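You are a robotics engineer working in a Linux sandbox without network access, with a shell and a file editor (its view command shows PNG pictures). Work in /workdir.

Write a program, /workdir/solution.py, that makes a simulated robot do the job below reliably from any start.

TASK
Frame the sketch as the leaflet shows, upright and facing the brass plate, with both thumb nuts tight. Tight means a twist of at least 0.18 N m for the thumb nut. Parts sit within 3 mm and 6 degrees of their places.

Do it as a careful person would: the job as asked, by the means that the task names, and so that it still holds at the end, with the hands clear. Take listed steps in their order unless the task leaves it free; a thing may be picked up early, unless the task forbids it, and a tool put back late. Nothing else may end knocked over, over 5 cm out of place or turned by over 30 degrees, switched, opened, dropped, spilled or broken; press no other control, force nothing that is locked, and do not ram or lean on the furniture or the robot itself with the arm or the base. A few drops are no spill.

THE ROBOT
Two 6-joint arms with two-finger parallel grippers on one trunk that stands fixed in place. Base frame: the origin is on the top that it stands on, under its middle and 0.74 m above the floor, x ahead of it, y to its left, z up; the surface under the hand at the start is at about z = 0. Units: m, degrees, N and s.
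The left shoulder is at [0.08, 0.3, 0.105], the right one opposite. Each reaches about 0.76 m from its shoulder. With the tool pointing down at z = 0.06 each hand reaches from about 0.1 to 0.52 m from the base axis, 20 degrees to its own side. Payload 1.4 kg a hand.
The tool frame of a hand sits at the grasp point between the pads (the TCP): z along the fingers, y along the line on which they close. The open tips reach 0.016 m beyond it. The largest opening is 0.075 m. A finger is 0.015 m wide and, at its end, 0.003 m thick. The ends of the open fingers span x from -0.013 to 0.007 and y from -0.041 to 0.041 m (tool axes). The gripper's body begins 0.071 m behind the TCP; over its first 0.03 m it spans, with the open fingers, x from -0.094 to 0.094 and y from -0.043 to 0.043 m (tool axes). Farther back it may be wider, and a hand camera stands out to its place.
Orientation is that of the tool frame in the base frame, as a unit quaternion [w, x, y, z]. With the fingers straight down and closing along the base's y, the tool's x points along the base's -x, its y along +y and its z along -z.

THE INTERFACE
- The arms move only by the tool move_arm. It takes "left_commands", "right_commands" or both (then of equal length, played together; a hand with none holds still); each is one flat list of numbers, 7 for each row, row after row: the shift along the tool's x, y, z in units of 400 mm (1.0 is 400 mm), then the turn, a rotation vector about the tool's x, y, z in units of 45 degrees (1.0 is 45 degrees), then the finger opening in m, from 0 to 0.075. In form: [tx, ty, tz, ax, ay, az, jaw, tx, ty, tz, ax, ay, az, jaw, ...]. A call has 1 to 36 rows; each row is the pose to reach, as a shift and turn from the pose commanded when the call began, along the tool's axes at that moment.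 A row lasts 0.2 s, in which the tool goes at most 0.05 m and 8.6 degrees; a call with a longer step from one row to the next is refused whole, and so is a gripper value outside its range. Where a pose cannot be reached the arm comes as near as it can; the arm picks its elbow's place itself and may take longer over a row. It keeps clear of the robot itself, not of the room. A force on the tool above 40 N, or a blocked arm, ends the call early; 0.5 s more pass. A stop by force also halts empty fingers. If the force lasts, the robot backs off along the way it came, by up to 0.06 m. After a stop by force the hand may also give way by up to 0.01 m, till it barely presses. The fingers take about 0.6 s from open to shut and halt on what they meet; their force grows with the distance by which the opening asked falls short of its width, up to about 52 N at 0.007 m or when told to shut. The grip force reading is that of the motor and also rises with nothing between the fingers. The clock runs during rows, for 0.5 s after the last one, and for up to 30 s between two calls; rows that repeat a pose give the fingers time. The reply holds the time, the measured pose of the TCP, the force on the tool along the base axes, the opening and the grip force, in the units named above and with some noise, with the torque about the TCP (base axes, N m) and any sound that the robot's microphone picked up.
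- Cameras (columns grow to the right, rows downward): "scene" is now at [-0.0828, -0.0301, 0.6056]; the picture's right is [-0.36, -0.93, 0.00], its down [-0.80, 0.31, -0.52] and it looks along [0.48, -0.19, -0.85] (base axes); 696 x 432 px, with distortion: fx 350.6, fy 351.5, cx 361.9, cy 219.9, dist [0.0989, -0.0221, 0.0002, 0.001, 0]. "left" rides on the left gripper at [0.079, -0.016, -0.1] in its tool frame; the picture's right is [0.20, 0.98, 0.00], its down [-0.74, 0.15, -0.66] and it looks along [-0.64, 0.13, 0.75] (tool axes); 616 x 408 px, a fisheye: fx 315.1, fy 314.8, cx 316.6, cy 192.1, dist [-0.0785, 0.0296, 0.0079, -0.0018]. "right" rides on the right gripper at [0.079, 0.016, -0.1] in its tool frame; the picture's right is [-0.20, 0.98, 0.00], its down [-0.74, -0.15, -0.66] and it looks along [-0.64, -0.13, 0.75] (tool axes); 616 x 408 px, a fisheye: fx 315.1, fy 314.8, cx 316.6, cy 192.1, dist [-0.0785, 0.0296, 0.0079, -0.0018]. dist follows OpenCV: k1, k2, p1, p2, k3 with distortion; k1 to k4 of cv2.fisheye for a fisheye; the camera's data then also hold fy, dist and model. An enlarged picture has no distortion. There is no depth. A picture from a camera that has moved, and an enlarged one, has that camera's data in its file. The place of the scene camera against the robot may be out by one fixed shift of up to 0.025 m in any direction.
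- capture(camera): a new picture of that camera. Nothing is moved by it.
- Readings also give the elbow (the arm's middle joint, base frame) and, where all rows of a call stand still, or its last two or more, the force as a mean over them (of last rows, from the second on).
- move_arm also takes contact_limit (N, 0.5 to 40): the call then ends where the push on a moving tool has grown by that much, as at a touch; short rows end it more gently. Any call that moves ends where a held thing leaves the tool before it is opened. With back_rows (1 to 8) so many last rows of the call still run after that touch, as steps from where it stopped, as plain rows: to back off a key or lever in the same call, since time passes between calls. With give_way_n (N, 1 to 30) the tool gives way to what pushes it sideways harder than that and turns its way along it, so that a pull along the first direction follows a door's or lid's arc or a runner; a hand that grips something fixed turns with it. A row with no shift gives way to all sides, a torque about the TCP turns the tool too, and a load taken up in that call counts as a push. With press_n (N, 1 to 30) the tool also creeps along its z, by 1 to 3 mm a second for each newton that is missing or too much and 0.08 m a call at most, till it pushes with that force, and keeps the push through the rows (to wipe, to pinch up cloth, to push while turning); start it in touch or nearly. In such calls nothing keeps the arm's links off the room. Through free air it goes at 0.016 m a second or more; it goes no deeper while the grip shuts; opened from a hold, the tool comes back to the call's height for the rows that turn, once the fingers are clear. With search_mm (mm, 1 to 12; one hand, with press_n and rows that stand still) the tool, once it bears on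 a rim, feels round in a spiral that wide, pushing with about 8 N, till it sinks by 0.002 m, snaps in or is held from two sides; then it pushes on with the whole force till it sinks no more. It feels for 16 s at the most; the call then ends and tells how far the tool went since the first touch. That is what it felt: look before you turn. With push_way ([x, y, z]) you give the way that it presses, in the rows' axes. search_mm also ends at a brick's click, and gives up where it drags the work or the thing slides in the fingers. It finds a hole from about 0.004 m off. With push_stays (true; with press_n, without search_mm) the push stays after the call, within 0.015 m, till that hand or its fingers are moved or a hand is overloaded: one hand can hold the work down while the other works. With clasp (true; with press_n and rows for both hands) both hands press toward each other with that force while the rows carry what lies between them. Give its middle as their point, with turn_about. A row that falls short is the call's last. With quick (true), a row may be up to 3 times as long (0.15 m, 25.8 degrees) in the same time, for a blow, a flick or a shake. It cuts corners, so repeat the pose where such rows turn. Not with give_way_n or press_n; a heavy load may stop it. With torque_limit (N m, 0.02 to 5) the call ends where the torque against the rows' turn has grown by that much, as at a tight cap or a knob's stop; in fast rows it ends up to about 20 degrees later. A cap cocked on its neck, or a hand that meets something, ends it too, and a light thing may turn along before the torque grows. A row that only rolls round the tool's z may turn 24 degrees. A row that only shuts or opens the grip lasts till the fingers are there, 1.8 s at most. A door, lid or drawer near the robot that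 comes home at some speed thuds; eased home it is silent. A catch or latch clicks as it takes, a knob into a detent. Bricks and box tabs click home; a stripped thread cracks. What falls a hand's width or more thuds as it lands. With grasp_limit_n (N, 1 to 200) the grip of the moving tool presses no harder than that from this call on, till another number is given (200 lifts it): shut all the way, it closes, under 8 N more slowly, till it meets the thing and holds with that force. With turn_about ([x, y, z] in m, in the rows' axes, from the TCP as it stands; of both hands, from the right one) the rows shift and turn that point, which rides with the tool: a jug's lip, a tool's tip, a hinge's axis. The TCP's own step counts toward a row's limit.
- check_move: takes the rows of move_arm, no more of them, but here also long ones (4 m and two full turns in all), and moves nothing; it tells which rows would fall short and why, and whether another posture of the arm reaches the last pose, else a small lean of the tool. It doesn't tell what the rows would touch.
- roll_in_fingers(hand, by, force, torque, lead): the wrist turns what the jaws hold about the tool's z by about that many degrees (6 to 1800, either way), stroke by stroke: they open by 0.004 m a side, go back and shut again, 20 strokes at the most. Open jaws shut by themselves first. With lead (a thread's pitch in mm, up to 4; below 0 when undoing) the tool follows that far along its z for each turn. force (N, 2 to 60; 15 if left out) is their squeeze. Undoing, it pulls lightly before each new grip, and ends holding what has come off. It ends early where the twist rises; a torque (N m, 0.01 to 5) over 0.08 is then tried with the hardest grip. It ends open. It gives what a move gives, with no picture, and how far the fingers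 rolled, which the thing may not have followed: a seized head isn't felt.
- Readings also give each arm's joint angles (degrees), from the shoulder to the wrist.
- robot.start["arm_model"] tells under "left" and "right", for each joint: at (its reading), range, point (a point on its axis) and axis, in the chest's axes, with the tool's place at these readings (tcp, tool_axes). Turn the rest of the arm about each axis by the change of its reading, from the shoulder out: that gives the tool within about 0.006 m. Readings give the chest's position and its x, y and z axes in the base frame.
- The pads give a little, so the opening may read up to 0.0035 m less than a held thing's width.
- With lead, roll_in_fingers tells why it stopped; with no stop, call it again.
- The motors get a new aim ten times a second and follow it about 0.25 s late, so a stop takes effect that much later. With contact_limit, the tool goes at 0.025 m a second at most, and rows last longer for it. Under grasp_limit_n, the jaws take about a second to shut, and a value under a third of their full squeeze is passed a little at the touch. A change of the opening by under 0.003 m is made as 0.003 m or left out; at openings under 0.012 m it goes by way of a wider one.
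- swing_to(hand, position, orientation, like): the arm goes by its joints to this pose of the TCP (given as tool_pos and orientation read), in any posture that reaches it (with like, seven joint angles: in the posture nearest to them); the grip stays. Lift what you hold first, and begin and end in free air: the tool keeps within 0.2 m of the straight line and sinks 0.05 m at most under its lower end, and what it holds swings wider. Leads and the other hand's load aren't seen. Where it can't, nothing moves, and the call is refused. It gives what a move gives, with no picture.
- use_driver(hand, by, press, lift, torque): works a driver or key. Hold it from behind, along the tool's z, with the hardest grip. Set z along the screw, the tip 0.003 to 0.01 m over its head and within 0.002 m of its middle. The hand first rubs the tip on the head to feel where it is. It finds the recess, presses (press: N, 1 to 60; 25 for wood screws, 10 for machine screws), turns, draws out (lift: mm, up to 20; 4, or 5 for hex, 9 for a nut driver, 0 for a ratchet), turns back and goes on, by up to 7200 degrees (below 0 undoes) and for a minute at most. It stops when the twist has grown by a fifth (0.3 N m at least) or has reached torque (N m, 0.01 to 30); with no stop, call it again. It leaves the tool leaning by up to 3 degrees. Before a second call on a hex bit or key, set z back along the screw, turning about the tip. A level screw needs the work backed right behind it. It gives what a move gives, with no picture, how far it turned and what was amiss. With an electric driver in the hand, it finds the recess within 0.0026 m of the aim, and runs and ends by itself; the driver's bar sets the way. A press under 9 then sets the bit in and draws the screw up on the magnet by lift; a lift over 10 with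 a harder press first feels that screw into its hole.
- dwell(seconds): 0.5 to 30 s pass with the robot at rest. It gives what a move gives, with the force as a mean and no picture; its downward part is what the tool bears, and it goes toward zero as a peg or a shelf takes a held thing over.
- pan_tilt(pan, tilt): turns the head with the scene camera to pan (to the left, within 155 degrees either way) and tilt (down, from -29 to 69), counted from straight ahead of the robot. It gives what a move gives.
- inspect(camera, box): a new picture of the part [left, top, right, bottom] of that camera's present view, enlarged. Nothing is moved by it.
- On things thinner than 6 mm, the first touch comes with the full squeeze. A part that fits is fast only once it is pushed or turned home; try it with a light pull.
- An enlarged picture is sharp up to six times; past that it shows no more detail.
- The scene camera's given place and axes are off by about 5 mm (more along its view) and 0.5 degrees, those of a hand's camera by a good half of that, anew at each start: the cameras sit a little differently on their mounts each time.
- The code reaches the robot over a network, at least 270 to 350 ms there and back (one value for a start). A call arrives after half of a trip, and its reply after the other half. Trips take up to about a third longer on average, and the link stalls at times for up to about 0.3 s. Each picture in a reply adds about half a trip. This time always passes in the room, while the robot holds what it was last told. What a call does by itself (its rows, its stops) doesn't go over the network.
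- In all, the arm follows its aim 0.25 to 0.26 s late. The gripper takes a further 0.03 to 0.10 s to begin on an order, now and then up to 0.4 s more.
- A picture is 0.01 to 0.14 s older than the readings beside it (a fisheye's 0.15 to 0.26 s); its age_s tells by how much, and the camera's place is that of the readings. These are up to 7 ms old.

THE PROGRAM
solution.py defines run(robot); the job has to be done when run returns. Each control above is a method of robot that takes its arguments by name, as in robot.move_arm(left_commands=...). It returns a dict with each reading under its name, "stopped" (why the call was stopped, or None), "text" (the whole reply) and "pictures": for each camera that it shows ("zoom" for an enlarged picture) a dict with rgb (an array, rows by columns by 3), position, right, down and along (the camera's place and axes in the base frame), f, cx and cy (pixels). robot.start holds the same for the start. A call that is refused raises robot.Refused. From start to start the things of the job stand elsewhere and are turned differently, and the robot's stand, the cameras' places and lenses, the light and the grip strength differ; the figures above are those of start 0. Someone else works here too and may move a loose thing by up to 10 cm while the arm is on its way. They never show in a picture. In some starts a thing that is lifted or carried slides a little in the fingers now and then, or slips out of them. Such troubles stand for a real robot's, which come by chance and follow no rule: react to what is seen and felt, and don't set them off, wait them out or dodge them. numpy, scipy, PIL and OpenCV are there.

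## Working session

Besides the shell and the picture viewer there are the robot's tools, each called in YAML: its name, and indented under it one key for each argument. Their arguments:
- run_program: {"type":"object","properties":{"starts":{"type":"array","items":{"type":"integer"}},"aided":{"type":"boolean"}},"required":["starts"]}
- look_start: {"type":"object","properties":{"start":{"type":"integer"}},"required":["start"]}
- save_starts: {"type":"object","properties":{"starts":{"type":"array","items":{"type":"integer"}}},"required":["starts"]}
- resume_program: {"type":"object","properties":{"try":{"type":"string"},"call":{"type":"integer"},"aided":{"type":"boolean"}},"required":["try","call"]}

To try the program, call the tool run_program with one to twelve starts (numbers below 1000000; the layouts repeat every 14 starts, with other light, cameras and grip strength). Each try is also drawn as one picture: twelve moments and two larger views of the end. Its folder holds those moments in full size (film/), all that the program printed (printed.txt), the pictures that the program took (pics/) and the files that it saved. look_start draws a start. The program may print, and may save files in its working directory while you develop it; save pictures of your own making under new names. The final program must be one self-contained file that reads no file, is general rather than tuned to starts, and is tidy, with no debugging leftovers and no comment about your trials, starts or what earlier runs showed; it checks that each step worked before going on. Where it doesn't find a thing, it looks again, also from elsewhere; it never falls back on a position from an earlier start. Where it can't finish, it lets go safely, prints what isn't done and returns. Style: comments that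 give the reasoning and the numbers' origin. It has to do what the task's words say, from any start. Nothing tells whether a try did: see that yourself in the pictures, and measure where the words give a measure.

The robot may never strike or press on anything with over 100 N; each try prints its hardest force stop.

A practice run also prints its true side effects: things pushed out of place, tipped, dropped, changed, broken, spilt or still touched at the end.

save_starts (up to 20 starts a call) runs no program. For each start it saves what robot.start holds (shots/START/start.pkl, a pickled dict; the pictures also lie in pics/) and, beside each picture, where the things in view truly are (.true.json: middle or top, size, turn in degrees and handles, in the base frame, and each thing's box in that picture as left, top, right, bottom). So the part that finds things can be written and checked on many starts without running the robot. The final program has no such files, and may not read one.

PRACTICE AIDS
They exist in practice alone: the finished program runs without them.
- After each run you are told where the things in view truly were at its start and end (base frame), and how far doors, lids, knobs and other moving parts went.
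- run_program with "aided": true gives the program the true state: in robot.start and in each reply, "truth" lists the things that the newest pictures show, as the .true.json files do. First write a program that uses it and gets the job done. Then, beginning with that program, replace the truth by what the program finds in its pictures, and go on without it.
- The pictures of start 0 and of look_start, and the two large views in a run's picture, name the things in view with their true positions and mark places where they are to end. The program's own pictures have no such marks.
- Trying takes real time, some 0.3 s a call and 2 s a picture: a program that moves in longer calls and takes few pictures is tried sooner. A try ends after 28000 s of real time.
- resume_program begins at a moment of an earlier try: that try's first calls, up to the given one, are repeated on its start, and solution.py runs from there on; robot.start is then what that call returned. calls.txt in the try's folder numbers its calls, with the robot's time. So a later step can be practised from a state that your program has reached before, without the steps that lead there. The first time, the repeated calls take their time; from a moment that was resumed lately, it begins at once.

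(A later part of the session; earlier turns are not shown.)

```bash
cd /workdir && cat src/00_head.py src/10_geometry.py src/20_shapes.py
```

```text
"""Assembles the standing frame."""

import functools
import itertools
from dataclasses import dataclass

import cv2
import numpy as np
from scipy.ndimage import gaussian_filter1d
from scipy.spatial.distance import cdist
from scipy.spatial.transform import Rotation
# ---------------------------------------------------------------- poses
# Metres and radians throughout. A pose is a 4x4 matrix; most helpers take stacks of them.

MM, DEG = 1e-3, np.pi / 180
EX, EY, EZ = np.eye(3)


def pose(R=np.eye(3), p=(0, 0, 0)):
    M = np.eye(4)
    M[:3, :3], M[:3, 3] = R, p
    return M


def shift(x=0.0, y=0.0, z=0.0):
    return pose(p=(x, y, z))


def spin(axis, angle):
    """Turn about x, y or z (axis 0, 1, 2); the angle may be an array."""
    angle = np.asarray(angle, float)
    M = np.tile(np.eye(4), angle.shape + (1, 1))
    i, j = (axis + 1) % 3, (axis + 2) % 3
    M[..., i, i] = M[..., j, j] = np.cos(angle)
    M[..., j, i] = np.sin(angle)
    M[..., i, j] = -M[..., j, i]
    return M


def inv(M):
    out = np.zeros_like(M)
    out[..., :3, :3] = np.swapaxes(M[..., :3, :3], -1, -2)
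    out[..., :3, 3] = -np.einsum("...ji,...j->...i", M[..., :3, :3], M[..., :3, 3])
    out[..., 3, 3] = 1
    return out


def apply(M, points):
    """Points (n, 3) under one pose or under a stack of poses."""
    offset = M[:3, 3] if M.ndim == 2 else M[..., None, :3, 3]
    return np.asarray(points) @ np.swapaxes(M[..., :3, :3], -1, -2) + offset


def step(d):
    """The pose of a small move d = (shift, rotation vector)."""
    return pose(Rotation.from_rotvec(d[3:]).as_matrix(), d[:3])


def unstep(M):
    return np.r_[M[:3, 3], Rotation.from_matrix(M[:3, :3]).as_rotvec()]


def between(A, B, fractions):
    d = unstep(inv(A) @ B)
    return np.array([A @ step(d * f) for f in fractions])


def adjoint(M):
    """Takes small moves in the axes of M to moves in the axes that M is given in."""
    R, out = M[:3, :3], np.zeros((6, 6))
    out[:3, :3] = out[3:, 3:] = R
    out[:3, 3:] = np.cross(M[:3, 3], R.T).T
    return out


def on_table(x, y, yaw):
    return shift(x, y) @ spin(2, yaw)


def heading(v):
    return np.arctan2(v[..., 1], v[..., 0])


def wrap(angle):
    return (angle + np.pi) % (2 * np.pi) - np.pi


def norm(v):
    return np.linalg.norm(v, axis=-1)


def box_corners(lo, hi):
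    return np.array(list(itertools.product(*zip(lo, hi))), float)


# ---------------------------------------------------------------- the arm's geometry
# Link lengths and ranges are those of robot.start["arm_model"], with the joints renamed
# (turn, shoulder, elbow, wrist pitch, wrist yaw, roll) and the left arm's mirrored signs undone.

FOOT = {"left": (0.06, 0.3, 0.105), "right": (0.06, -0.3, 0.105)}
LINKS = [((0, 0, 0), 2), ((0.02, 0, 0), 1), ((0, 0, 0.264), 1),
         ((-0.06, 0, 0.245), 1), ((0, 0, 0.074), 0), ((0, 0, 0), 2)]
TCP = np.array([0.044, 0, 0.1663])
Q_LOW = np.array([-148, -88, 26, -88, -88, -118]) * DEG   # elbow: 12 degrees short of straight
Q_HIGH = np.array([148, 118, 175, 88, 88, 118]) * DEG
DOWN = spin(1, np.pi)                                     # fingers down, the camera toward -x


def link_frames(hand, q):
    """Frames of the six links and of the tool, (..., 7, 4, 4)."""
    q, M, frames = np.asarray(q), shift(*FOOT[hand]), []
    for i, (offset, axis) in enumerate(LINKS):
        M = M @ shift(*offset) @ spin(axis, q[..., i])
        frames.append(M)
    return np.stack(frames + [M @ shift(*TCP)], -3)


def forward(hand, q):
    return link_frames(hand, q)[..., 6, :, :]


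def inverse(hand, M):
    """Joint angles (elbow up) for tool poses; out of reach gives a straight elbow, which is out of range."""
    wrist = M[..., :3, 3] - M[..., :3, :3] @ TCP - FOOT[hand]
    turn = heading(wrist)
    R = spin(2, -turn) @ M
    pitch = np.arctan2(R[..., 0, 2], R[..., 2, 2]) % (2 * np.pi)
    yaw = np.arcsin(np.clip(-R[..., 1, 2], -1, 1))
    roll = np.arctan2(R[..., 1, 0], R[..., 1, 1])
    out = norm(wrist[..., :2]) - 0.02 - 0.074 * np.sin(pitch)
    up = wrist[..., 2] - 0.074 * np.cos(pitch)
    a, b = 0.264, np.hypot(0.245, 0.06)
    bend = np.arccos(np.clip((out ** 2 + up ** 2 - a * a - b * b) / (2 * a * b), -1, 1))
    shoulder = np.arctan2(out, up) - np.arctan2(b * np.sin(bend), a + b * np.cos(bend))
    elbow = bend + np.arctan2(0.06, 0.245)
    return np.stack([turn, shoulder, elbow, pitch - shoulder - elbow, yaw, roll], -1)


def range_left(q):
    """How far the tightest joint is from its end."""
    return np.minimum(q - Q_LOW, Q_HIGH - q).min(-1)


def joint_axes(frames):
    return np.stack([frames[..., i, :3, axis] for i, (_, axis) in enumerate(LINKS)], -2)


def joint_twists(frames):
    """6x6: how each joint moves what lies beyond it, as a small move about the origin."""
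    axes = joint_axes(frames)
    return np.hstack([np.cross(frames[:6, :3, 3], axes), axes]).T


def gravity_load(frames):
    """Rough torque of the arm's own weight on each joint (N m); only its trend matters."""
    places, axes = frames[..., :3, 3], joint_axes(frames)
    load = np.zeros(axes.shape[:-1])
    for link, mass in ((1, 1.4), (2, 1.0), (3, 0.8), (5, 0.9)):
        middle = (places[..., link, :] + places[..., link + 1, :]) / 2
        torque = np.cross(middle[..., None, :] - places[..., :link + 1, :], -9.81 * mass * EZ)
        load[..., :link + 1] += (torque * axes[..., :link + 1, :]).sum(-1)
    return load
# ---------------------------------------------------------------- the parts' shapes
# Sizes in millimetres, measured from close pictures. Each part's origin is the middle of its foot.

class Shape:
    """What a part looks like (its edges, a sample every millimetre) and the boxes that it fills."""

    def __init__(self, colour):
        self.colour = colour
        self.samples = np.zeros((0, 13))   # point, direction, the two faces' normals, number of the edge
        self.rounds = []                   # upright cylinders, whose outline depends on the view
        self.boxes = []
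        self.hull = []                     # fewer boxes, to keep clear of
        self.brass_marks = []              # points that tell its front from its back
        self.rests = [np.eye(4)]           # the ways in which it can lie on the table
        self.twins = [np.eye(4)]           # the turns that leave it as good as it was
        self.turn_symmetry = 2             # how often it looks the same in a full turn

    def add_samples(self, points, directions, one, other):
        columns = np.broadcast_arrays(np.asarray(points) * MM, directions, one, other)
        number = np.full((len(points), 1), len(self.samples))
        self.samples = np.vstack([self.samples, np.hstack([*columns, number])])

    def edge(self, a, b, one, other):
        a, b = np.array(a, float), np.array(b, float)
        n = max(1, round(norm(b - a)))
        self.add_samples(a + np.outer((np.arange(n) + 0.5) / n, b - a), (b - a) / norm(b - a), one, other)

    def line_loop(self, corners, normal):
        for a, b in zip(corners, corners[1:] + corners[:1]):
            self.edge(a, b, normal, normal)

    def rectangle(self, x0, x1, y0, y1, z, normal=EZ):
        self.line_loop([(x0, y0, z), (x1, y0, z), (x1, y1, z), (x0, y1, z)], normal)

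    def circle(self, x, radius, z, normal=EZ, rim=False):
        for quarter in range(4):
            n = int(np.ceil(radius * np.pi / 2))
            angle = (quarter + (np.arange(n) + 0.5) / n) * np.pi / 2
            out = np.c_[np.cos(angle), np.sin(angle), np.zeros(n)]
            self.add_samples((x, 0, z) + radius * out, np.cross(EZ, out), normal, out if rim else normal)

    def prism(self, outline, height):
        """The outline runs anticlockwise. Inside corners lie in the dark and are left out."""
        corners = np.c_[outline, np.zeros(len(outline))]
        runs = np.roll(corners, -1, 0) - corners
        normals = np.cross(runs / norm(runs)[:, None], EZ)
        for i, (a, run) in enumerate(zip(corners, runs)):
            self.edge(a, a + run, normals[i], -EZ)
            self.edge(a + height * EZ, a + run + height * EZ, normals[i], EZ)
            if np.cross(normals[i - 1], normals[i])[2] > 0:
                self.edge(a, a + height * EZ, normals[i - 1], normals[i])

    def fill(self, lo, hi):
        self.boxes.append(np.array([lo, hi], float) * MM)

    def block(self, length, width, height):
        x, y = length / 2, width / 2
        self.prism([(-x, -y), (x, -y), (x, y), (-x, y)], height)
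        self.set_size(length, width, height)

    def set_size(self, *size):
        self.size = np.array(size) * MM
        self.hull.append(np.array([self.size * (-0.5, -0.5, 0), self.size * (0.5, 0.5, 1)]))

    def corners(self):
        return box_corners(*self.hull[0])

    def skin(self):
        """Points on the hull, at most 15 mm apart."""
        points = []
        for lo, hi in self.hull:
            steps = [np.linspace(a, b, int((b - a) / (15 * MM)) + 2) for a, b in zip(lo, hi)]
            grid = np.array(list(itertools.product(*steps)))
            points.append(grid[((grid == lo) | (grid == hi)).any(1)])
        return np.vstack(points)

    def edges_from(self, eye):
        """The samples on edges that face the eye, which is given in the part's axes."""
        towards = eye - self.samples[:, :3]
        facing = np.maximum((towards * self.samples[:, 6:9]).sum(1), (towards * self.samples[:, 9:12]).sum(1))
        found = [self.samples[facing > 0]]
        for x, radius, z0, z1 in self.rounds:
            away = eye[:2] - (x * MM, 0)
            for side in (-1, 1):
                angle = heading(away) + side * np.arccos(min(1, radius * MM / norm(away)))
                outline = np.zeros((round(z1 - z0), 13))
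                outline[:, :2] = np.array([x + radius * np.cos(angle), radius * np.sin(angle)]) * MM
                outline[:, 2] = (z0 + 0.5 + np.arange(len(outline))) * MM
                outline[:, 5], outline[:, 12] = 1, -len(found)
                found.append(outline)
        return np.vstack(found)


ROD_X, ROD_TOP = 79 * MM, 145 * MM
BASE_TOP, POCKET_FLOOR, SIDE_TOP = 18 * MM, 15 * MM, 117 * MM
HOLE_X = 3 * MM            # a side's hole lies this far behind its middle
GROOVE_PITCH = 11.2 * MM
SLOT_PITCH, SLOT_FLOOR = 40 * MM, 5 * MM


def base_shape():
    """The brass plate marks the front, which is toward -y."""
    shape = Shape("slate")
    shape.block(210, 80, 17.7)
    shape.fill((-105, -40, 0), (105, 40, 17.7))
    shape.rectangle(-35, 35, -37, -25, 18.2)
    shape.brass_marks = np.array([(x, -31, 18) for x in range(-30, 31, 5)]) * MM
    shape.turn_symmetry = 1
    for side in (-1, 1):
        shape.rectangle(side * 63, side * 89, -19, 19, 17.7)
        shape.rounds.append((side * 79, 2.7, 22, 125))
        shape.circle(side * 79, 1.9, 145)
        shape.fill((side * 79 - 2.1, -2.1, 18), (side * 79 + 2.1, 2.1, 144))
        shape.hull.append(np.array([(side * 79 - 3, -3, 0), (side * 79 + 3, 3, 145)]) * MM)
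    return shape


def side_shape():
    """The three grooves are on the face toward -x."""
    shape = Shape("wood")
    outline = [(12, -18), (12, 18), (-12, 18)]
    for y in (11.2, 0, -11.2):
        outline += [(-12, y + 2.25), (-5, y + 2.25), (-5, y - 2.25), (-12, y - 2.25)]
    shape.prism(outline + [(-12, -18)], 102)
    shape.set_size(24, 36, 102)
    shape.turn_symmetry = 1
    shape.twins.append(shift(z=102 * MM) @ spin(0, np.pi))
    lying = spin(1, 90 * DEG) @ shift(z=-51 * MM)
    shape.rests += [shift(z=height * MM) @ spin(0, roll * DEG) @ lying for roll, height in ((90, 18), (0, 12), (180, 12))]
    shape.rectangle(-0.65, 6.65, -3.65, 3.65, 102)
    shape.rectangle(-0.65, 6.65, -3.65, 3.65, 0, -EZ)
    shape.fill((-5, -18, 0), (12, 18, 102))
    for y0, y1 in ((-18, -13.45), (-8.95, -2.25), (2.25, 8.95), (13.45, 18)):
        shape.fill((-12, y0, 0), (-4, y1, 102))
    return shape


def rail_shape():
    shape = Shape("wood")
    shape.block(184, 36, 14)
    shape.fill((-92, -18, 0), (92, 18, 14))
    shape.twins.append(spin(2, np.pi))
    for x in (-79, 79):
        shape.circle(x, 4, 14)
        shape.circle(x, 4, 0, -EZ)
    return shape


def rack_shape():
    shape = Shape("wood")
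    shape.block(160, 110, 24)
    shape.fill((-80, -55, 0), (80, 55, 24))
    for y in (-40, 0, 40):
        shape.rectangle(-71.5, 71.5, y - 2.4, y + 2.4, 24)
    return shape


def sheet_shape(colour, window=False):
    shape = Shape(colour)
    shape.block(140, 2.9, 96)
    strips = [(-70, 70, 0, 96)]
    if window:
        strips = [(-70, -50, 0, 96), (50, 70, 0, 96), (-70, 70, 0, 14), (-70, 70, 82, 96)]
        for side in (-1, 1):
            shape.line_loop([(x, side * 1.45, z) for x, z in ((-50, 14), (50, 14), (50, 82), (-50, 82))], side * EY)
    for x0, x1, z0, z1 in strips:
        shape.fill((x0, -1.45, z0), (x1, 1.45, z1))
    return shape


def nut_shape():
    shape = Shape("brass")
    shape.set_size(26, 26, 18)
    shape.turn_symmetry = 360
    shape.twins = list(spin(2, np.arange(0, 360, 15) * DEG))
    shape.circle(0, 11, 18, rim=True)
    shape.circle(0, 12.7, 2, -EZ, rim=True)
    shape.rounds.append((0, 12.7, 2, 16))
    shape.fill((-10, -10, 0), (10, 10, 18))
    return shape
```

```bash
cd /workdir && cat src/30_belief.py src/40_pictures.py
```

```text
# ---------------------------------------------------------------- what is where
# The readings are several degrees and millimetres off, and the parts fit within one millimetre.
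# So one Kalman filter holds the errors of arms and cameras together with the parts' poses.
# Everything that has a pose is a node: locate() gives that pose and how it moves with the state.

def spread(shift_mm, turn_deg):
    """Six standard deviations for a pose."""
    return np.r_[np.broadcast_to(shift_mm, 3) * MM, np.broadcast_to(turn_deg, 3) * DEG]


class Belief:
    def __init__(self):
        self.x, self.P = np.zeros(0), np.zeros((0, 0))

    def add(self, sigmas):
        block = slice(len(self.x), len(self.x) + len(sigmas))
        self.x, self.P = np.pad(self.x, (0, len(sigmas))), np.pad(self.P, (0, len(sigmas)))
        self.loosen(block, sigmas)
        return block

    def loosen(self, block, sigmas):
        self.P[block, block] += np.diag(np.square(sigmas))

    def fade(self, block, keep, sigmas):
        """Keeps that share of what is known of the block and draws the rest anew."""
        keep = np.broadcast_to(keep, len(sigmas))
        self.x[block] *= keep
        self.P[block] *= keep[:, None]
        self.P[:, block] *= keep
        self.loosen(block, sigmas * np.sqrt(1 - keep ** 2))

    def update(self, node, viewer, misfit):
        """misfit(pose of node as viewer sees it) gives residuals of unit spread and their slopes."""
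        prior = self.x.copy()
        for _ in range(3):
            M, H = relation(node, viewer)
            residuals, slopes = misfit(M)
            weight = slopes.T @ slopes
            gain = self.P @ H.T @ np.linalg.inv(np.eye(6) + weight @ H @ self.P @ H.T)
            self.x = prior + gain @ (weight @ H @ (self.x - prior) - slopes.T @ residuals)
        self.P -= gain @ weight @ H @ self.P
        self.P = (self.P + self.P.T) / 2


def relation(node, viewer):
    """The node's pose in the viewer's axes, and how the state moves it along its own axes."""
    (M, J), (V, K) = node.locate(), viewer.locate()
    return inv(V) @ M, adjoint(inv(M)) @ (J - K)


class Node:
    """Something that rides on a parent node. The table is the node without a parent."""

    def __init__(self, belief, parent=None, local=np.eye(4), sigmas=np.zeros(6)):
        self.belief, self.parent, self.local = belief, parent, local
        self.block = belief.add(sigmas)

    def locate(self):
        if self.parent is None:
            return np.eye(4), np.zeros((6, len(self.belief.x)))
        M, J = self.parent.locate()
        M = M @ self.local @ step(self.belief.x[self.block])
        J[:, self.block] += adjoint(M)
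        return M, J

    @property
    def pose(self):
        return self.locate()[0]

    def seen_from(self, viewer):
        return inv(viewer.pose) @ self.pose

    def doubt(self, viewer):
        """Covariance of the pose relative to the viewer, along the node's own axes."""
        H = relation(self, viewer)[1]
        return H @ self.belief.P @ H.T

    def put(self, parent, local, sigmas):
        """Starts anew from a guess."""
        self.parent, self.local = parent, local
        self.belief.fade(self.block, 0.0, sigmas)

    def hand_to(self, parent, twin=np.eye(4)):
        """Rides on that parent from now on, without moving. A twin gives a symmetric part other axes."""
        belief = self.belief
        M, H = relation(self, parent)
        self.parent, self.local, H = parent, M @ twin, adjoint(inv(twin)) @ H
        belief.x[self.block] = 0
        belief.P[self.block] = H @ belief.P
        belief.P[:, self.block] = belief.P @ H.T

    def loosen(self, sigmas, axes=np.eye(4)):
        """It may have moved by that much, along axes that are given in its own."""
        root = adjoint(axes) * sigmas
        self.belief.P[self.block, self.block] += root @ root.T


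class Tool(Node):
    """The true tool frame: each joint is off by a constant, by sag under load,
    by a bend that changes slowly with the posture, and by its play."""
    PLAY, BEND = np.full(6, 0.1 * DEG), np.full(6, 0.2 * DEG)

    def __init__(self, belief, hand):
        self.belief, self.hand = belief, hand
        self.q = None
        self.foot = belief.add(spread(12, (0.5, 0.5, 0.2)))
        self.offset = belief.add(np.array([1.5, 1.5, 1.5, 3, 3, 3]) * DEG)
        self.sag = belief.add(np.array([0, 0.1, 0.1, 0.3, 0.3, 0.3]) * DEG)   # per N m
        self.bend, self.play = belief.add(self.BEND), belief.add(self.PLAY)

    def read(self, q):
        if self.q is not None:
            moved = np.abs(q - self.q) / DEG
            self.belief.fade(self.play, np.exp(-moved / 2), self.PLAY)
            self.belief.fade(self.bend, np.exp(-(moved + moved[1:4].mean()) / 80), self.BEND)
        self.q = q

    def error(self, q):
        x = self.belief.x
        return x[self.offset] + x[self.bend] + x[self.play] + x[self.sag] * gravity_load(link_frames(self.hand, q))

    def frames(self, q):
        """The true frames of links and tool at the readings q."""
        return step(self.belief.x[self.foot]) @ link_frames(self.hand, q + self.error(q))

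    def readings_for(self, M):
        """The readings at which the tool truly has the poses M."""
        true = inverse(self.hand, inv(step(self.belief.x[self.foot])) @ M)
        return true - self.error(true - self.belief.x[self.offset])

    def locate(self):
        frames = self.frames(self.q)
        twists = joint_twists(frames)
        J = np.zeros((6, len(self.belief.x)))
        J[:, self.foot] = np.eye(6)
        J[:, self.offset] = J[:, self.bend] = J[:, self.play] = twists
        J[:, self.sag] = twists * gravity_load(frames)
        return frames[6], J


class Part(Node):
    """opening is the jaws' on their way to it. lift is their last stretch down to it, and its first way up."""

    def __init__(self, belief, name, shape, grips=(), opening=0.06, lift=0.04, mass=0.04):
        super().__init__(belief)
        self.name, self.shape, self.grips, self.opening, self.lift, self.mass = name, shape, grips, opening, lift, mass

    @property
    def found(self):
        return self.parent is not None

    def corners(self):
        return apply(self.pose, np.vstack([box_corners(*box) for box in self.shape.hull]))
# ---------------------------------------------------------------- pictures

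def project(lens, P):
    """Pixels of points given in the camera's axes."""
    z = np.maximum(P[..., 2], 1e-3)
    x, y, k = P[..., 0] / z, P[..., 1] / z, lens.get("dist")
    if lens.get("model") == "fisheye":
        r = norm(P[..., :2]) + 1e-12
        angle = np.arctan2(r, P[..., 2])
        a = np.minimum(angle, 1.5) ** 2
        scale = angle * (1 + a * (k[0] + a * (k[1] + a * (k[2] + a * k[3])))) / r
        x, y = P[..., 0] * scale, P[..., 1] * scale
    elif k is not None:
        a = np.minimum(x * x + y * y, 3.0)
        scale = 1 + a * (k[0] + a * (k[1] + a * k[4]))
        x, y = (x * scale + 2 * k[2] * x * y + k[3] * (a + 2 * x * x),
                y * scale + 2 * k[3] * x * y + k[2] * (a + 2 * y * y))
    # Whole pictures count cx and cy from the first pixel's corner, enlarged ones from its middle.
    uv = np.stack([lens["cx"] + lens["f"] * x, lens["cy"] + lens.get("fy", lens["f"]) * y], -1)
    return uv if k is None else uv - 0.5


def given_pose(data):
    u, _, vt = np.linalg.svd(np.array([data["right"], data["down"], data["along"]]).T)
    return pose(u @ vt, data["position"])


class Lens:
    """A camera's optics and frame size."""

    def __init__(self, data):
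        self.data, self.size = data, np.array(data["rgb"].shape[1::-1])

    def pixels(self, M, points):
        return project(self.data, apply(M, points))

    def shows(self, M, points, border=5):
        P = apply(M, points)
        uv = project(self.data, P)
        # The fisheye's corners are black from about 62 degrees off its axis.
        return (uv > border).all(-1) & (uv < self.size - 1 - border).all(-1) & (P[..., 2] > 0.5 * norm(P))

    def slopes(self, M, points):
        """How the pixels move with a small move of the part: (n, 2, 6)."""
        moved = self.pixels(np.array([M @ step(d) for d in 1e-5 * np.eye(6)]), points)
        return np.moveaxis(moved - self.pixels(M, points), 0, -1) / 1e-5


class Picture(Lens):
    """Colours are logarithms, so that neither the light's strength nor its cast matters."""

    def __init__(self, data, camera):
        super().__init__(data)
        self.camera = camera
        self.plain = cv2.GaussianBlur(data["rgb"].astype(np.float32), (0, 0), 0.6)
        self.log = np.log(self.plain + 8)
        red, green, blue = cv2.split(self.log)
        # Hue counts double, since shadows hardly change it.
        self.channels = cv2.merge([(red + green + blue) / 3, 2 * (red - green), 1.2 * (green - blue)])
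        smooth = cv2.GaussianBlur(self.channels, (0, 0), 1.0)
        self.gradient = [cv2.Sobel(smooth, -1, *order) / 8 for order in ((1, 0), (0, 1))]
        self.grain = max(float(np.median(norm(self.gradient[0][::4, ::4]))), 0.002)

    def lookup(self, image, uv):
        u, v = np.moveaxis(np.clip(np.rint(uv), 0, self.size - 1).astype(int), -1, 0)
        return image[..., v, u]

    def colours(self):
        """For each material, how much each pixel looks like it (0 to 1), judged against the bare table."""
        red, green, blue = cv2.split(cv2.GaussianBlur(self.log, (0, 0), 0.6) - self.camera.table_colour)
        redness, yellowness = red - green, green - blue

        def ramp(value, start, end):
            return np.clip((value - start) / (end - start), 0, 1)

        golden = ramp(yellowness - 1.3 * np.maximum(redness, 0.1), 0.1, 0.3)
        return {"brass": golden * ramp(redness, 0.02, 0.08),
                "wood": ramp(redness, 0.07, 0.14) * (1 - golden),
                "slate": ramp(yellowness, -0.01, -0.05) * ramp(green, -0.1, -0.25) * ramp(abs(redness), 0.12, 0.07)}

    def edge_distances(self):
        """For eight directions of the normal, each pixel's distance to such an edge."""
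        gx, gy = self.gradient
        xx, yy, xy = (np.einsum("ijk,ijk->ij", a, b) for a, b in ((gx, gx), (gy, gy), (gx, gy)))
        strength = np.sqrt(np.hypot(xx - yy, 2 * xy))
        direction = np.arctan2(2 * xy, xx - yy) / 2 / np.pi * 8
        edge = (strength > 3.5 * self.grain) & (strength > 0.7 * cv2.dilate(strength, np.ones((3, 3))))
        off = [~(edge & (abs((direction - k + 4) % 8 - 4) < 0.9)) for k in range(8)]
        return np.array([cv2.distanceTransform(mask.astype(np.uint8), cv2.DIST_L2, 3) for mask in off])

    def nearest_edges(self, uv, normals, reach):
        """Offset along each normal to the likeliest edge within reach, and a weight for its strength."""
        offsets, rows = np.arange(-reach - 5, reach + 5.01, 0.5), np.arange(len(uv))

        def slopes(image):
            profile = 0
            for along in (-3, -1.5, 0, 1.5, 3):
                start = uv + along * normals[:, ::-1] * (1, -1)
                line = (start[:, None] + offsets[:, None] * normals[:, None]).astype(np.float32)
                profile = profile + cv2.remap(image, line, None, cv2.INTER_LINEAR, borderMode=cv2.BORDER_REPLICATE)
            return norm(gaussian_filter1d(profile / 5, 1.6, axis=1, order=1)) * 2

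        slope = slopes(self.channels) / self.grain
        peak = (slope >= np.roll(slope, 1, 1)) & (slope > np.roll(slope, -1, 1)) & (abs(offsets) <= reach)
        best = (peak * np.minimum(slope, 8 + slope / 8) * np.exp(-(offsets / reach) ** 2)).argmax(1)
        weight = np.clip((slope[rows, best] - 1.5) / 2.5, 0, 1) * peak[rows, best]
        # The logarithm draws a blurred edge toward its dark side; its true place shows in the plain values.
        slope, best = slopes(self.plain), np.clip(best, 5, len(offsets) - 6)
        for _ in range(3):
            best = best + np.argmax([slope[rows, best + k] for k in (-1, 0, 1)], 0) - 1
        before, here, after = (slope[rows, best + k] for k in (-1, 0, 1))
        between_samples = (before - after) / np.minimum(before - 2 * here + after, -1e-6) / 4
        return offsets[best] + np.clip(between_samples, -0.25, 0.25), weight


def behind_boxes(points, eye, boxes):
    """Whether the line from each point to the eye passes through a box; a box doesn't hide its own edges."""
    rays = eye - points
    rays[abs(rays) < 1e-9] = 1e-9
    hidden = np.zeros(len(points), bool)
    for lo, hi in boxes:
        a, b = (lo + 0.2 * MM - points) / rays, (hi - 0.2 * MM - points) / rays
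        enter, leave = np.minimum(a, b).max(1), np.maximum(a, b).min(1)
        hidden |= (leave > np.maximum(enter, 0)) & (enter < 1)
    return hidden


def behind_balls(points, eye, balls):
    rays, centres = points - eye, balls[:, :3] - eye
    length = norm(rays)[:, None]
    along = np.clip(rays @ centres.T / length, 0, length)
    return ((centres ** 2).sum(1) - 2 * along * (rays @ centres.T / length) + along ** 2 < balls[:, 3] ** 2).any(1)


# ---------------------------------------------------------------- matching a shape to a picture

class Match:
    """Lays a part's edges on a picture. M is the part's pose in the camera's axes;
    hidden(points in the camera's axes) tells what other things cover."""

    def __init__(self, picture, shape, M, hidden):
        self.picture, self.shape, self.M = picture, shape, M
        eye = inv(M)[:3, 3]
        samples = shape.edges_from(eye)
        samples = samples[picture.shows(M, samples[:, :3])]
        per_mm = norm(self.runs(samples))
        spacing = np.clip(per_mm.sum() / 400, 2.5, 8)
        samples = samples[np.diff(np.cumsum(per_mm) // spacing, prepend=0) > 0]
        covered = behind_boxes(samples[:, :3], eye, shape.boxes) | hidden(apply(M, samples[:, :3]))
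        self.samples = samples[~covered]
        self.points = self.samples[:, :3]
        self.lengths = np.maximum(norm(self.runs(self.samples)), spacing)
        # Edges that fall nearly on one line in the picture share one vote.
        uv, normals = picture.pixels(M, self.points), self.normals()
        apart = uv[:, None] - uv
        across = abs(np.einsum("ijk,ik->ij", apart, normals))
        along = np.maximum(1 - norm(apart) / 10, 0) * (across < 2.5) * (abs(normals @ normals.T) > 0.9)
        self.votes = (along * (self.samples[:, 12, None] == self.samples[:, 12])).sum(1) / np.maximum(along.sum(1), 1e-9)

    @staticmethod
    def all_in_view(shape, M):
        points = shape.edges_from(inv(M)[:3, 3])[:, :3]
        return points[~behind_boxes(points, inv(M)[:3, 3], shape.boxes)]

    def runs(self, samples):
        ends = [self.picture.pixels(self.M, samples[:, :3] + k * MM * samples[:, 3:6]) for k in (-0.5, 0.5)]
        return ends[1] - ends[0]

    def normals(self):
        runs = self.runs(self.samples)
        return runs[:, ::-1] * (-1, 1) / (norm(runs)[:, None] + 1e-9)

    def guesses(self, doubt, hidden, count=4):
        """A few likely poses: random tries within the doubt, narrowed round by round about the best."""
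        picture, rng = self.picture, np.random.default_rng(0)
        chosen = np.unique(np.linspace(0, len(self.points) - 1, 160).astype(int))
        inner = self.inner_points(hidden)
        points = np.vstack([self.points[chosen], inner])
        direction = np.rint(heading(self.normals()[chosen]) / np.pi * 8).astype(int) % 8
        root = np.linalg.cholesky(doubt + 1e-12 * np.eye(6))
        slopes = picture.slopes(self.M, points) @ root
        variances, modes = np.linalg.eigh(np.einsum("nij,nik->jk", slopes, slopes) / len(points))
        sizes = np.sqrt(np.maximum(variances, 1e-6))       # pixels moved by one standard deviation
        if sizes.max() < 1:
            return [self.M]
        start, slopes = picture.pixels(self.M, points), (slopes @ modes).reshape(-1, 6)
        tries, tolerance, n = rng.normal(size=(2500, 6)) * 1.4, max(sizes.max() / 3, 1.2), len(chosen)
        while True:
            uv = start + (tries @ slopes.T).reshape(len(tries), -1, 2)
            inside = ((uv > 0) & (uv < picture.size)).all(-1)
            u, v = np.moveaxis(np.clip(np.rint(uv[:, :n]), 0, picture.size - 1).astype(int), -1, 0)
            near = 1 / (1 + (picture.edge_distances[direction, v, u] / tolerance) ** 2)
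            merit = np.average(np.where(inside[:, :n], near, 0.35), 1, self.votes[chosen]) - 0.003 * (tries ** 2).sum(1)
            if len(inner):
                coloured = picture.lookup(picture.colours[self.shape.colour], uv[:, n:])
                merit += 0.7 * np.where(inside[:, n:], coloured, 0.6).mean(1)
            last, best = tolerance < 1.5, []
            order = tries[np.argsort(-merit)[:600]]
            while len(order) and len(best) < (count if last else 25):
                best.append(order[0])
                order = order[norm((order - order[0]) * sizes) > (2.5 if last else 0.8 * tolerance)]
            if last:
                return [self.M @ step(root @ modes @ z) for z in best]
            tolerance /= 1.8
            jitter = rng.normal(size=(50, len(best), 6)) * np.minimum(1.2 * tolerance / sizes, 0.6)
            jitter[0] = 0
            tries = (np.array(best) + jitter).reshape(-1, 6)

    def inner_points(self, hidden):
        """Points within the part that should show its colour."""
        if self.shape.colour is None:
            return np.zeros((0, 3))
        lo, hi = self.shape.boxes[0]
        points = lo + (hi - lo) * np.random.default_rng(0).uniform(0.05, 0.95, (60, 3))
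        return points[self.picture.shows(self.M, points) & ~hidden(apply(self.M, points))]

    def colour_share(self, hidden):
        uv = self.picture.pixels(self.M, self.inner_points(hidden))
        return self.picture.lookup(self.picture.colours[self.shape.colour], uv).mean() if len(uv) > 5 else 1.0

    def marks_seen(self):
        if len(self.shape.brass_marks) == 0:
            return 0.0
        uv = self.picture.pixels(self.M, self.shape.brass_marks)
        return self.picture.lookup(self.picture.colours["brass"], uv).mean()

    def convinces(self, hidden):
        return self.quality + 0.5 * min(self.colour_share(hidden), 0.4) > 0.65 and self.surprise < 45

    def refine(self, expected, doubt):
        """Gauss-Newton on the distances to the nearest edges, with the expected pose as a prior."""
        firmness = np.linalg.inv(doubt + 1e-12 * np.eye(6))
        edge = np.unique(self.samples[:, 12], return_inverse=True)[1]
        # Bevels and contact shadows put a whole edge off by about 0.15 mm, however many samples it has.
        bias = 0.25 + 0.15 * MM * self.picture.data["f"] / norm(apply(self.M, self.points))
        for reach in (5, 4, 3, 2.5):
            uv, self.normal = self.picture.pixels(self.M, self.points), self.normals()
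            offset, strength = self.picture.nearest_edges(uv, self.normal, reach)
            self.target = uv + offset[:, None] * self.normal
            for _ in range(2):
                fits = self.votes ** 2 * strength / (1 + (self.distances(self.M) / (bias + reach / 8)) ** 2) ** 2
                self.weight = np.sqrt(fits / (0.5 + np.bincount(edge, fits)[edge] * bias ** 2 / 2))
                residuals, slopes = self.misfit(self.M)
                pull = firmness @ unstep(inv(expected) @ self.M)
                self.M = self.M @ step(-np.linalg.solve(slopes.T @ slopes + firmness, slopes.T @ residuals + pull))
        moved = unstep(inv(expected) @ self.M)
        self.surprise = moved @ firmness @ moved
        self.fits = strength * np.exp(-0.5 * (self.distances(self.M) / (bias + 0.5)) ** 2)
        self.quality = np.average(self.fits, weights=self.votes)
        self.explained = ((self.fits - 0.4) * self.votes * self.lengths).sum()   # pixels of edge found, less those missed
        return self

    def distances(self, M):
        return ((self.picture.pixels(M, self.points) - self.target) * self.normal).sum(1)

    def misfit(self, M):
        slopes = np.einsum("ni,nij->nj", self.normal, self.picture.slopes(M, self.points))
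        return self.weight * self.distances(M), self.weight[:, None] * slopes


def best_match(picture, shape, M, doubt, hidden):
    """The best fit near the expected pose M, or None if too little of the part is in view."""
    first = Match(picture, shape, M, hidden)
    if len(first.points) < 12:
        return None
    matches = [Match(picture, shape, guess, hidden) for guess in first.guesses(doubt, hidden)]
    matches = [match.refine(M, doubt) for match in matches if len(match.points) >= 12]
    return max(matches, key=lambda match: match.quality - 0.004 * match.surprise, default=None)
```

```bash
cd /workdir && cat src/50_arm.py src/60_scene.py
```

```text
# ---------------------------------------------------------------- the arm
# Its bulk is a set of balls (x, y, z, radius), fitted to its outline in pictures.

def finger_balls():
    """One finger, a flat triangle that thickens toward the palm, with its pad at y = 0."""
    balls = []
    for z, x0, x1, thick in ((14, -6, 6, 4), (9, -10, 7, 4.5), (3, -14, 7, 6), (-4, -20, 8, 7.5), (-13, -30, 9, 10),
                             (-24, -42, 9, 14), (-37, -60, 10, 19), (-50, -80, 11, 24), (-64, -94, 11, 28)):
        r = thick / 2
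        balls += [(x, r, z, r) for x in np.linspace(x0 + r, x1 - r, int((x1 - x0) / (1.7 * r)) + 1)]
    return np.array(balls) * MM


FINGER = finger_balls()
PALM = np.array([(x, y, -82, 21) for x in (-74, -53, -32, -11) for y in (-24, 0, 24)]
                + [(-44, 0, z, 32) for z in (-115, -145, -175)] + [(-78, 0, -102, 22)]) * MM
CAMERA = np.array([(88, 17, -112, 18)] + [(x, 8 + x / 10, -119, 9) for x in (0, 16, 32, 48, 64)]) * MM
LIMBS = [np.array(balls) * MM for balls in (
    [(0, 0, -75, 55), (20, 0, -10, 60)],
    [(0, 0, 264, 60), (0, 0, 215, 56)] + [(0, 0, z, 42) for z in (165, 125, 85, 45)],
    [(-55, 0, 40, 56)] + [(-60, 0, z, 40) for z in (90, 130, 170, 210)] + [(-60, 0, 245, 48)],
    [(0, 0, 40, 42), (-45, 0, 74, 40), (-72, 0, 74, 42)])]
POLE = np.array([(0, 0, 0, 62)] + [(-0.28 * z, 0, z, 30) for z in range(50, 450, 35)]) * MM   # it carries the head
PLATE = np.array([(x, y, -117, 28) for x in (-18, 18) for y in (-82, -55, 55, 82)]) * MM      # under an arm's foot

# A slowly moving joint trails its command by this much, and by 0.14 degrees more for each N m that it bears.
FRICTION = np.array([0.45, 0.17, 0.15, 0.75, 0.8, 0.68]) * DEG
STIFFNESS = np.array([80, 80, 80, 10, 10, 10])   # N m a radian, from the sag under a known weight
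OPEN = 0.075


class Trouble(Exception):
    """A step went wrong, but may be tried again."""


class Camera(Node):
    def __init__(self, name, data, parent, local, sigmas):
        super().__init__(parent.belief, parent, local, sigmas)
        self.name, self.lens, self.table_colour = name, Lens(data), None


class Arm:
    def __init__(self, robot, belief, hand):
        self.robot, self.hand = robot, hand
        self.tool = Tool(belief, hand)
        self.note(robot.start)
        self.aim = self.q             # the joint angles last commanded
        self.trim = np.zeros(6)       # what a command needs on top to end where it says
        self.jaw = min(self.width, OPEN)
        self.load = None
        data = robot.start["pictures"][hand]
        self.camera = Camera(hand, data, self.tool, inv(forward(hand, self.q)) @ given_pose(data), spread(2.5, 0.3))

    @property
    def q(self):
        return self.tool.q

    def note(self, reply):
        j = np.array(reply[self.hand + "_joint angles"])
        mirror = -1 if self.hand == "left" else 1
        q = np.array([mirror * j[0], j[1], j[3], j[4], mirror * (j[5] - 90), mirror * j[6]]) * DEG
        # The angles are rounded more coarsely than the TCP's place, so the latter corrects them.
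        frames = link_frames(self.hand, q)
        slopes = (adjoint(shift(*-frames[6, :3, 3])) @ joint_twists(frames))[:3]
        miss = reply[self.hand + "_tool_pos"] - frames[6, :3, 3]
        self.tool.read(q + slopes.T @ np.linalg.solve(slopes @ slopes.T + 0.01 * np.eye(3), miss))
        self.width, self.reply = reply[self.hand + "_width"], reply

    def hand_balls(self, width):
        """Fingers first, in the tool's axes."""
        finger, mirror = FINGER + (0, width / 2, 0, 0), (1, -1, 1, 1)
        return np.vstack([finger, finger * mirror, PALM, CAMERA * (mirror if self.hand == "left" else 1)])

    def balls(self, q, width):
        """The hand's balls, then the limbs' from the wrist back to the foot."""
        frames = self.tool.frames(q)
        groups = [(6, self.hand_balls(width))] + list(enumerate(LIMBS))[::-1]
        centres = np.concatenate([apply(frames[..., link, :, :], balls[:, :3]) for link, balls in groups], -2)
        return centres, np.concatenate([balls[:, 3] for _, balls in groups])

    @property
    def foot(self):
        return self.tool.frames(self.q)[0, :3, 3]

    def give(self, q):
        """How far the soft joints yield to the weight in the hand."""
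        if self.load is None:
            return 0 * q
        frames = link_frames(self.hand, q)
        middle = apply(frames[..., 6, :, :] @ self.load.local, [self.load.shape.size * EZ / 2])
        torque = np.cross(middle - frames[..., :6, :3, 3], -9.81 * self.load.mass * EZ)
        return (torque * joint_axes(frames)).sum(-1) / STIFFNESS

    def play(self, path, **options):
        """Commands one row for each set of joint angles."""
        path = np.array(path)
        path = path + self.trim - self.give(path)
        while len(path):
            moves = np.array([unstep(M) for M in inv(forward(self.hand, self.aim)) @ forward(self.hand, path[:36])])
            # A rotation vector wraps round at a half turn, so a call ends well before that.
            moves = moves[np.maximum.accumulate(norm(moves[:, 3:])) < 120 * DEG]
            rows = np.c_[moves[:, :3] / 0.4, moves[:, 3:] / (45 * DEG), np.full(len(moves), self.jaw)]
            reply = self.robot.move_arm(**{self.hand + "_commands": rows.ravel().tolist()}, **options)
            self.note(reply)
            self.aim, path = path[len(moves) - 1], path[len(moves):]
            if reply["stopped"]:
                self.lose_aim()
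                raise Trouble("the arm was stopped: " + reply["stopped"])

    def lose_aim(self):
        """After a call that the robot ended by itself, the readings are the best guess of its command."""
        self.aim = self.q + self.trim - self.give(self.q)

    @property
    def wanted(self):
        """The readings that the present command stands for."""
        return self.aim - self.trim + self.give(self.aim)

    def glide(self, *stops, pace=1.0):
        """Through these joint angles in free air, easing in and out at each."""
        path = [self.wanted]
        for stop in stops:
            start = path[-1]
            poses = forward(self.hand, np.linspace(start, stop, 9))
            moves = np.array([unstep(M) for M in inv(poses[:-1]) @ poses[1:]])
            # At the eased move's fastest, a row goes 40 mm or turns 7 degrees.
            rows = 8 * np.pi / 2 * max(norm(moves[:, :3]).max() / 0.04, norm(moves[:, 3:]).max() / (7 * DEG))
            fractions = (1 - np.cos(np.linspace(0, np.pi, int(rows / pace) + 3)[1:])) / 2
            path += list(start + np.outer(fractions, stop - start))
        self.play(path[1:] + path[-1:])

    def friction(self, q):
        return FRICTION + 0.14 * DEG * abs(gravity_load(link_frames(self.hand, q)) + self.give(q) * STIFFNESS)

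    def follow(self, path):
        """Keeps close to a path of readings, each joint commanded ahead by its friction."""
        travel = np.gradient(np.vstack([self.q, path]), axis=0)[1:] * len(path)
        led = path + self.friction(path) * np.clip(travel / (0.4 * DEG), -1, 1)
        self.play([*led, *[led[-1]] * 4, path[-1]])

    def straight(self, M, mm_a_row=6):
        """Takes the true tool along a straight line to the pose M."""
        move = unstep(inv(self.tool.pose) @ M)
        rows = int(max(norm(move[:3]) / (mm_a_row * MM), norm(move[3:]) / (mm_a_row * 0.5 * DEG))) + 2
        path = self.tool.readings_for(between(self.tool.pose, M, np.arange(1, rows + 1) / rows))
        if range_left(path).min() < -1.5 * DEG:
            raise Trouble("a straight move is out of reach")
        self.follow(np.clip(path, Q_LOW, Q_HIGH))

    def settle(self, q, joints=6):
        """Friction would leave each joint up to a degree short. Rocking them about the goal, less and less,
        leaves about a tenth. What then remains is put down to the trim."""
        if abs(q - self.wanted).max() > 1.5 * DEG:
            self.glide(q)
        rocked = np.arange(6) < joints
        swings = np.convolve(np.repeat([1.5, -1.4, 1.3, -1.2, 1.1, -1, 0.9, -0.8, 0.7, -0.6, 0.5, 0], 3), [0.5, 0.5])[:36]
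        self.play(q + np.outer(swings, np.maximum(self.friction(q) * (1.1, 0.8, 1.15, 1, 1.1, 1.3), 0.5 * DEG) * rocked))
        miss = (q - self.q) * rocked
        self.trim = np.clip(self.trim + np.where(abs(miss) > 0.25 * DEG, 0.85, 0.4) * miss, -1.5 * DEG, 1.5 * DEG)

    def point_slopes(self, point):
        """How each joint moves a point that rides with the tool: 3x6."""
        return (adjoint(shift(*-point)) @ joint_twists(self.tool.frames(self.q)))[:3]

    def dip(self, point, depth):
        """Lowers a point by the shoulder alone. At the shoulder's height that is straight down,
        and friction, which holds the other joints, can't lead it astray."""
        turn = -depth / self.point_slopes(point)[2, 1]
        self.follow(self.q + np.outer(np.linspace(0, turn, 7)[1:], np.eye(6)[1]))

    def set_jaw(self, width):
        self.jaw = min(width, OPEN)
        self.play([self.wanted] * 4)
# ---------------------------------------------------------------- looking at the table

class Scene:
    """The robot, the parts, and the ways to find and measure them."""

    def __init__(self, robot):
        self.robot = robot
        belief = self.belief = Belief()
        self.table = Node(belief)
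        self.arm, self.idle_arm = Arm(robot, belief, "right"), Arm(robot, belief, "left")
        data = robot.start["pictures"]["scene"]
        self.head = Camera("scene", data, self.table, given_pose(data), spread(12, 0.6))
        self.base = Part(belief, "base", base_shape(), BASE_GRIPS, opening=0.04, lift=0.05, mass=0.5)
        self.rack = Part(belief, "rack", rack_shape())
        self.rail = Part(belief, "top rail", rail_shape(), RAIL_GRIPS)
        self.sides = [Part(belief, "side", side_shape(), SIDE_GRIPS, lift=0.05) for _ in range(2)]
        self.nuts = [Part(belief, "thumb nut", nut_shape(), NUT_GRIPS, opening=0.048) for _ in range(2)]
        self.sketch = Part(belief, "sketch", sheet_shape(None), SHEET_GRIPS, opening=0.03)
        self.mount = Part(belief, "mount", sheet_shape(None, window=True), SHEET_GRIPS, opening=0.03)
        self.pane = Part(belief, "pane", sheet_shape(None), SHEET_GRIPS, opening=0.03)
        self.sheets = [self.sketch, self.mount, self.pane]
        self.loose = [self.base, self.rack, self.rail, *self.sides, *self.nuts]
        self.bounds = np.array([0.5, 0.2])   # the x and y up to which the table holds nothing but the parts

    def parts(self):
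        return [part for part in self.loose + self.sheets if part.found]

    # -- pictures

    def robot_balls(self):
        balls = [np.c_[arm.balls(arm.q, arm.width)] for arm in (self.arm, self.idle_arm)]
        return np.vstack(balls + [POLE])

    def balls_before(self, camera):
        """The robot's balls in the camera's axes, without those of the camera's own housing."""
        balls = self.robot_balls()
        balls[:, :3] = apply(inv(camera.pose), balls[:, :3])
        return balls[norm(balls[:, :3]) > balls[:, 3] + 0.02]

    def cover(self, camera, part):
        """A test for what the robot and the other parts hide from the camera. The pane hides nothing."""
        balls = self.balls_before(camera) + (0, 0, 0, 1 * MM)
        others = [(camera.seen_from(other), other.shape.boxes) for other in self.parts()
                  if other not in (part, self.pane)]

        def hidden(points):
            covered = behind_balls(points, np.zeros(3), balls)
            for M, boxes in others:
                covered |= behind_boxes(apply(M, points), M[:3, 3], boxes)
            return covered
        return hidden

    def snap(self, camera):
        picture = Picture(self.robot.capture(camera=camera.name)["pictures"][camera.name], camera)
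        if camera.table_colour is None:
            # Most of what lies ahead of the robot is bare table.
            spots = np.mgrid[0.05:0.4:0.01, -0.55:0.15:0.01, 0:1].reshape(3, -1).T
            M = inv(camera.pose)
            spots = spots[picture.shows(M, spots) & ~behind_balls(apply(M, spots), np.zeros(3), self.balls_before(camera))]
            u, v = picture.pixels(M, spots).astype(int).T
            camera.table_colour = np.median(picture.log[v, u], 0)
        return picture

    def zoom(self, camera, points, border=6):
        """An enlarged picture of these points of the room, or None if they aren't in view."""
        M, lens = inv(camera.pose), camera.lens
        points = points[lens.shows(M, points, border=0)]
        if len(points) == 0:
            return None
        uv = lens.pixels(M, points)
        middle, half = (uv.min(0) + uv.max(0)) / 2, np.maximum(np.ptp(uv, axis=0) / 2 + border, 30)
        box = np.r_[np.maximum(middle - half, 0), np.minimum(middle + half, lens.size)]
        return Picture(self.robot.inspect(camera=camera.name, box=box.astype(int).tolist())["pictures"]["zoom"], camera)

    def in_view(self, camera, part):
        """The part's edges that the camera should see, as points of the room, one a millimetre."""
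        M = part.seen_from(camera)
        points = part.shape.edges_from(inv(M)[:3, 3])[:, :3]
        points = points[camera.lens.shows(M, points)]
        covered = behind_boxes(points, inv(M)[:3, 3], part.shape.boxes) | self.cover(camera, part)(apply(M, points))
        return apply(part.pose, points[~covered])

    # -- measuring

    def measure(self, picture, part):
        """Takes the part's fit into the belief. True: it is there. False: it isn't. None: can't tell."""
        camera = picture.camera
        hidden = self.cover(camera, part)
        match = best_match(picture, part.shape, part.seen_from(camera), part.doubt(camera), hidden)
        if match is None:
            return None
        if not match.convinces(hidden):
            return False
        self.belief.update(part, camera, match.misfit)
        return True

    def look(self, camera, part, *others):
        """An enlarged picture of the part, in which the others are measured too."""
        points = self.in_view(camera, part)
        if len(points) < 25:
            return None
        doubt = np.sqrt(np.linalg.eigvalsh(part.doubt(camera)[:3, :3]).max())
        border = 6 + 2.5 * doubt * camera.lens.data["f"] / norm(points - camera.pose[:3, 3]).mean()
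        picture = self.zoom(camera, points, border)
        for other in others:
            self.measure(picture, other)
        return self.measure(picture, part)

    # -- finding

    def overview(self, camera):
        """A whole picture, kept with what is needed to search it later. Known parts in it set the camera right."""
        picture = self.snap(camera)
        for part in (self.base, self.rack, self.rail):
            if part.parent is self.table and len(self.in_view(camera, part)) > 300:
                self.measure(picture, part)
        picture.q, picture.free = self.arm.q, np.ones(picture.size[::-1], np.float32)
        balls = self.balls_before(camera)
        balls = balls[balls[:, 2] > 0.2 * norm(balls[:, :3])]
        for uv, ball in zip(picture.pixels(np.eye(4), balls[:, :3]), balls):
            rim = ball[:3] + 1.1 * ball[3] * np.vstack([np.eye(3), -np.eye(3)])
            radius = np.percentile(norm(picture.pixels(np.eye(4), rim) - uv), 70) + 3
            cv2.circle(picture.free, uv.astype(int).tolist(), int(min(radius, 200)), 0, -1)
        return picture

    def viewpoint(self, picture):
        """Where that picture was taken from, by what is known now."""
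        camera = picture.camera
        if camera is self.head:
            return camera.pose
        return self.arm.tool.frames(picture.q)[6] @ camera.seen_from(self.arm.tool)

    def candidates(self, part, pictures):
        """Poses on the table at which the part would cover pixels of its colour in all pictures."""
        cell, views = 4 * MM, []
        xs, ys = np.arange(-0.1, 0.56, cell), np.arange(-0.66, 0.3, cell)
        for picture in pictures:
            M, free = inv(self.viewpoint(picture)), picture.free.copy()
            for other in self.parts():
                for lo, hi in other.shape.hull if other is not part else ():
                    corners = apply(other.pose, box_corners(lo - 2 * MM, hi + 2 * MM))
                    if apply(M, corners)[:, 2].min() > 0.02:
                        cv2.fillConvexPoly(free, cv2.convexHull(picture.pixels(M, corners).astype(np.int32)), 0)
            views.append((picture, M, free))
        found = []
        for rest in part.shape.rests:
            length, width, height = np.ptp(apply(rest, part.shape.corners()), axis=0)
            seen, coloured = np.zeros((2, len(xs), len(ys)))
            for z in height * np.array([0.15, 0.5, 0.85]):
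                grid = np.stack(np.meshgrid(xs, ys, z, indexing="ij"), -1)[:, :, 0]
                for picture, M, free in views:
                    uv = picture.pixels(M, grid)
                    weight = picture.shows(M, grid) * picture.lookup(free, uv) / 3
                    seen += weight
                    coloured += weight * picture.lookup(picture.colours[part.shape.colour], uv)
            reach = np.arange(-34, 35) * cell
            scores, yaws = [], np.arange(0, 180, 6 if length > 0.05 else 45) * DEG

            def share(area):
                area = area / area.sum()
                return cv2.filter2D(coloured, -1, area) / (cv2.filter2D(seen, -1, area) + 0.5)

            for yaw in yaws:
                along = np.add.outer(reach * np.cos(yaw), reach * np.sin(yaw))
                across = np.add.outer(-reach * np.sin(yaw), reach * np.cos(yaw))
                outside = np.maximum(abs(along) - length / 2, abs(across) - width / 2)
                # Only the rim counts, since sheets may hide the middle; a floor or a door goes on beyond it.
                scores.append(share(abs(outside + 0.007) < 0.007) - 0.6 * share(abs(outside - 0.014) < 0.008))
            score, turn = np.max(scores, 0), np.argmax(scores, 0)
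            for _ in range(4):
                i, j = np.unravel_index(score.argmax(), score.shape)
                found.append((score[i, j], on_table(xs[i], ys[j], yaws[turn[i, j]]), rest))
                score[np.hypot.outer(xs - xs[i], ys - ys[j]) < max(0.03, 0.4 * length)] = 0
        return [(spot, rest) for score, spot, rest in sorted(found, key=lambda f: -f[0]) if score > 0.15]

    def confirm(self, part, spot, rest, camera):
        """Fits the part to an enlarged picture of a candidate, in each way that it could be turned."""
        shape = part.shape
        slim = np.ptp(apply(rest, shape.corners()), axis=0)[0] < 0.05   # its outline doesn't tell its turn
        turns = np.arange(0, 360 / shape.turn_symmetry, 20 if slim else 180) * DEG
        sigmas = abs(adjoint(pose(rest[:3, :3].T))) @ spread((6, 6, 0.1), (0.05, 0.05, 8 if slim else 4))
        part.put(self.table, spot @ rest, sigmas)
        seen = len(self.in_view(camera, part))
        if seen < 0.6 * len(Match.all_in_view(shape, part.seen_from(camera))):
            part.parent = None
            return None
        picture = self.zoom(camera, part.corners(), 16)
        hidden, tried = self.cover(camera, part), []
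        for turn in turns:
            part.put(self.table, spot @ spin(2, turn) @ rest, sigmas)
            match = best_match(picture, shape, part.seen_from(camera), part.doubt(camera), hidden)
            if match is not None:
                tried.append((match.explained * (1 + match.marks_seen()), turn, match))
        if tried:
            _, turn, match = max(tried, key=lambda t: t[0])
            if match.convinces(hidden):
                part.put(self.table, spot @ spin(2, turn) @ rest, sigmas)
                self.belief.update(part, camera, match.misfit)
                return True
        part.parent = None
        return False
```

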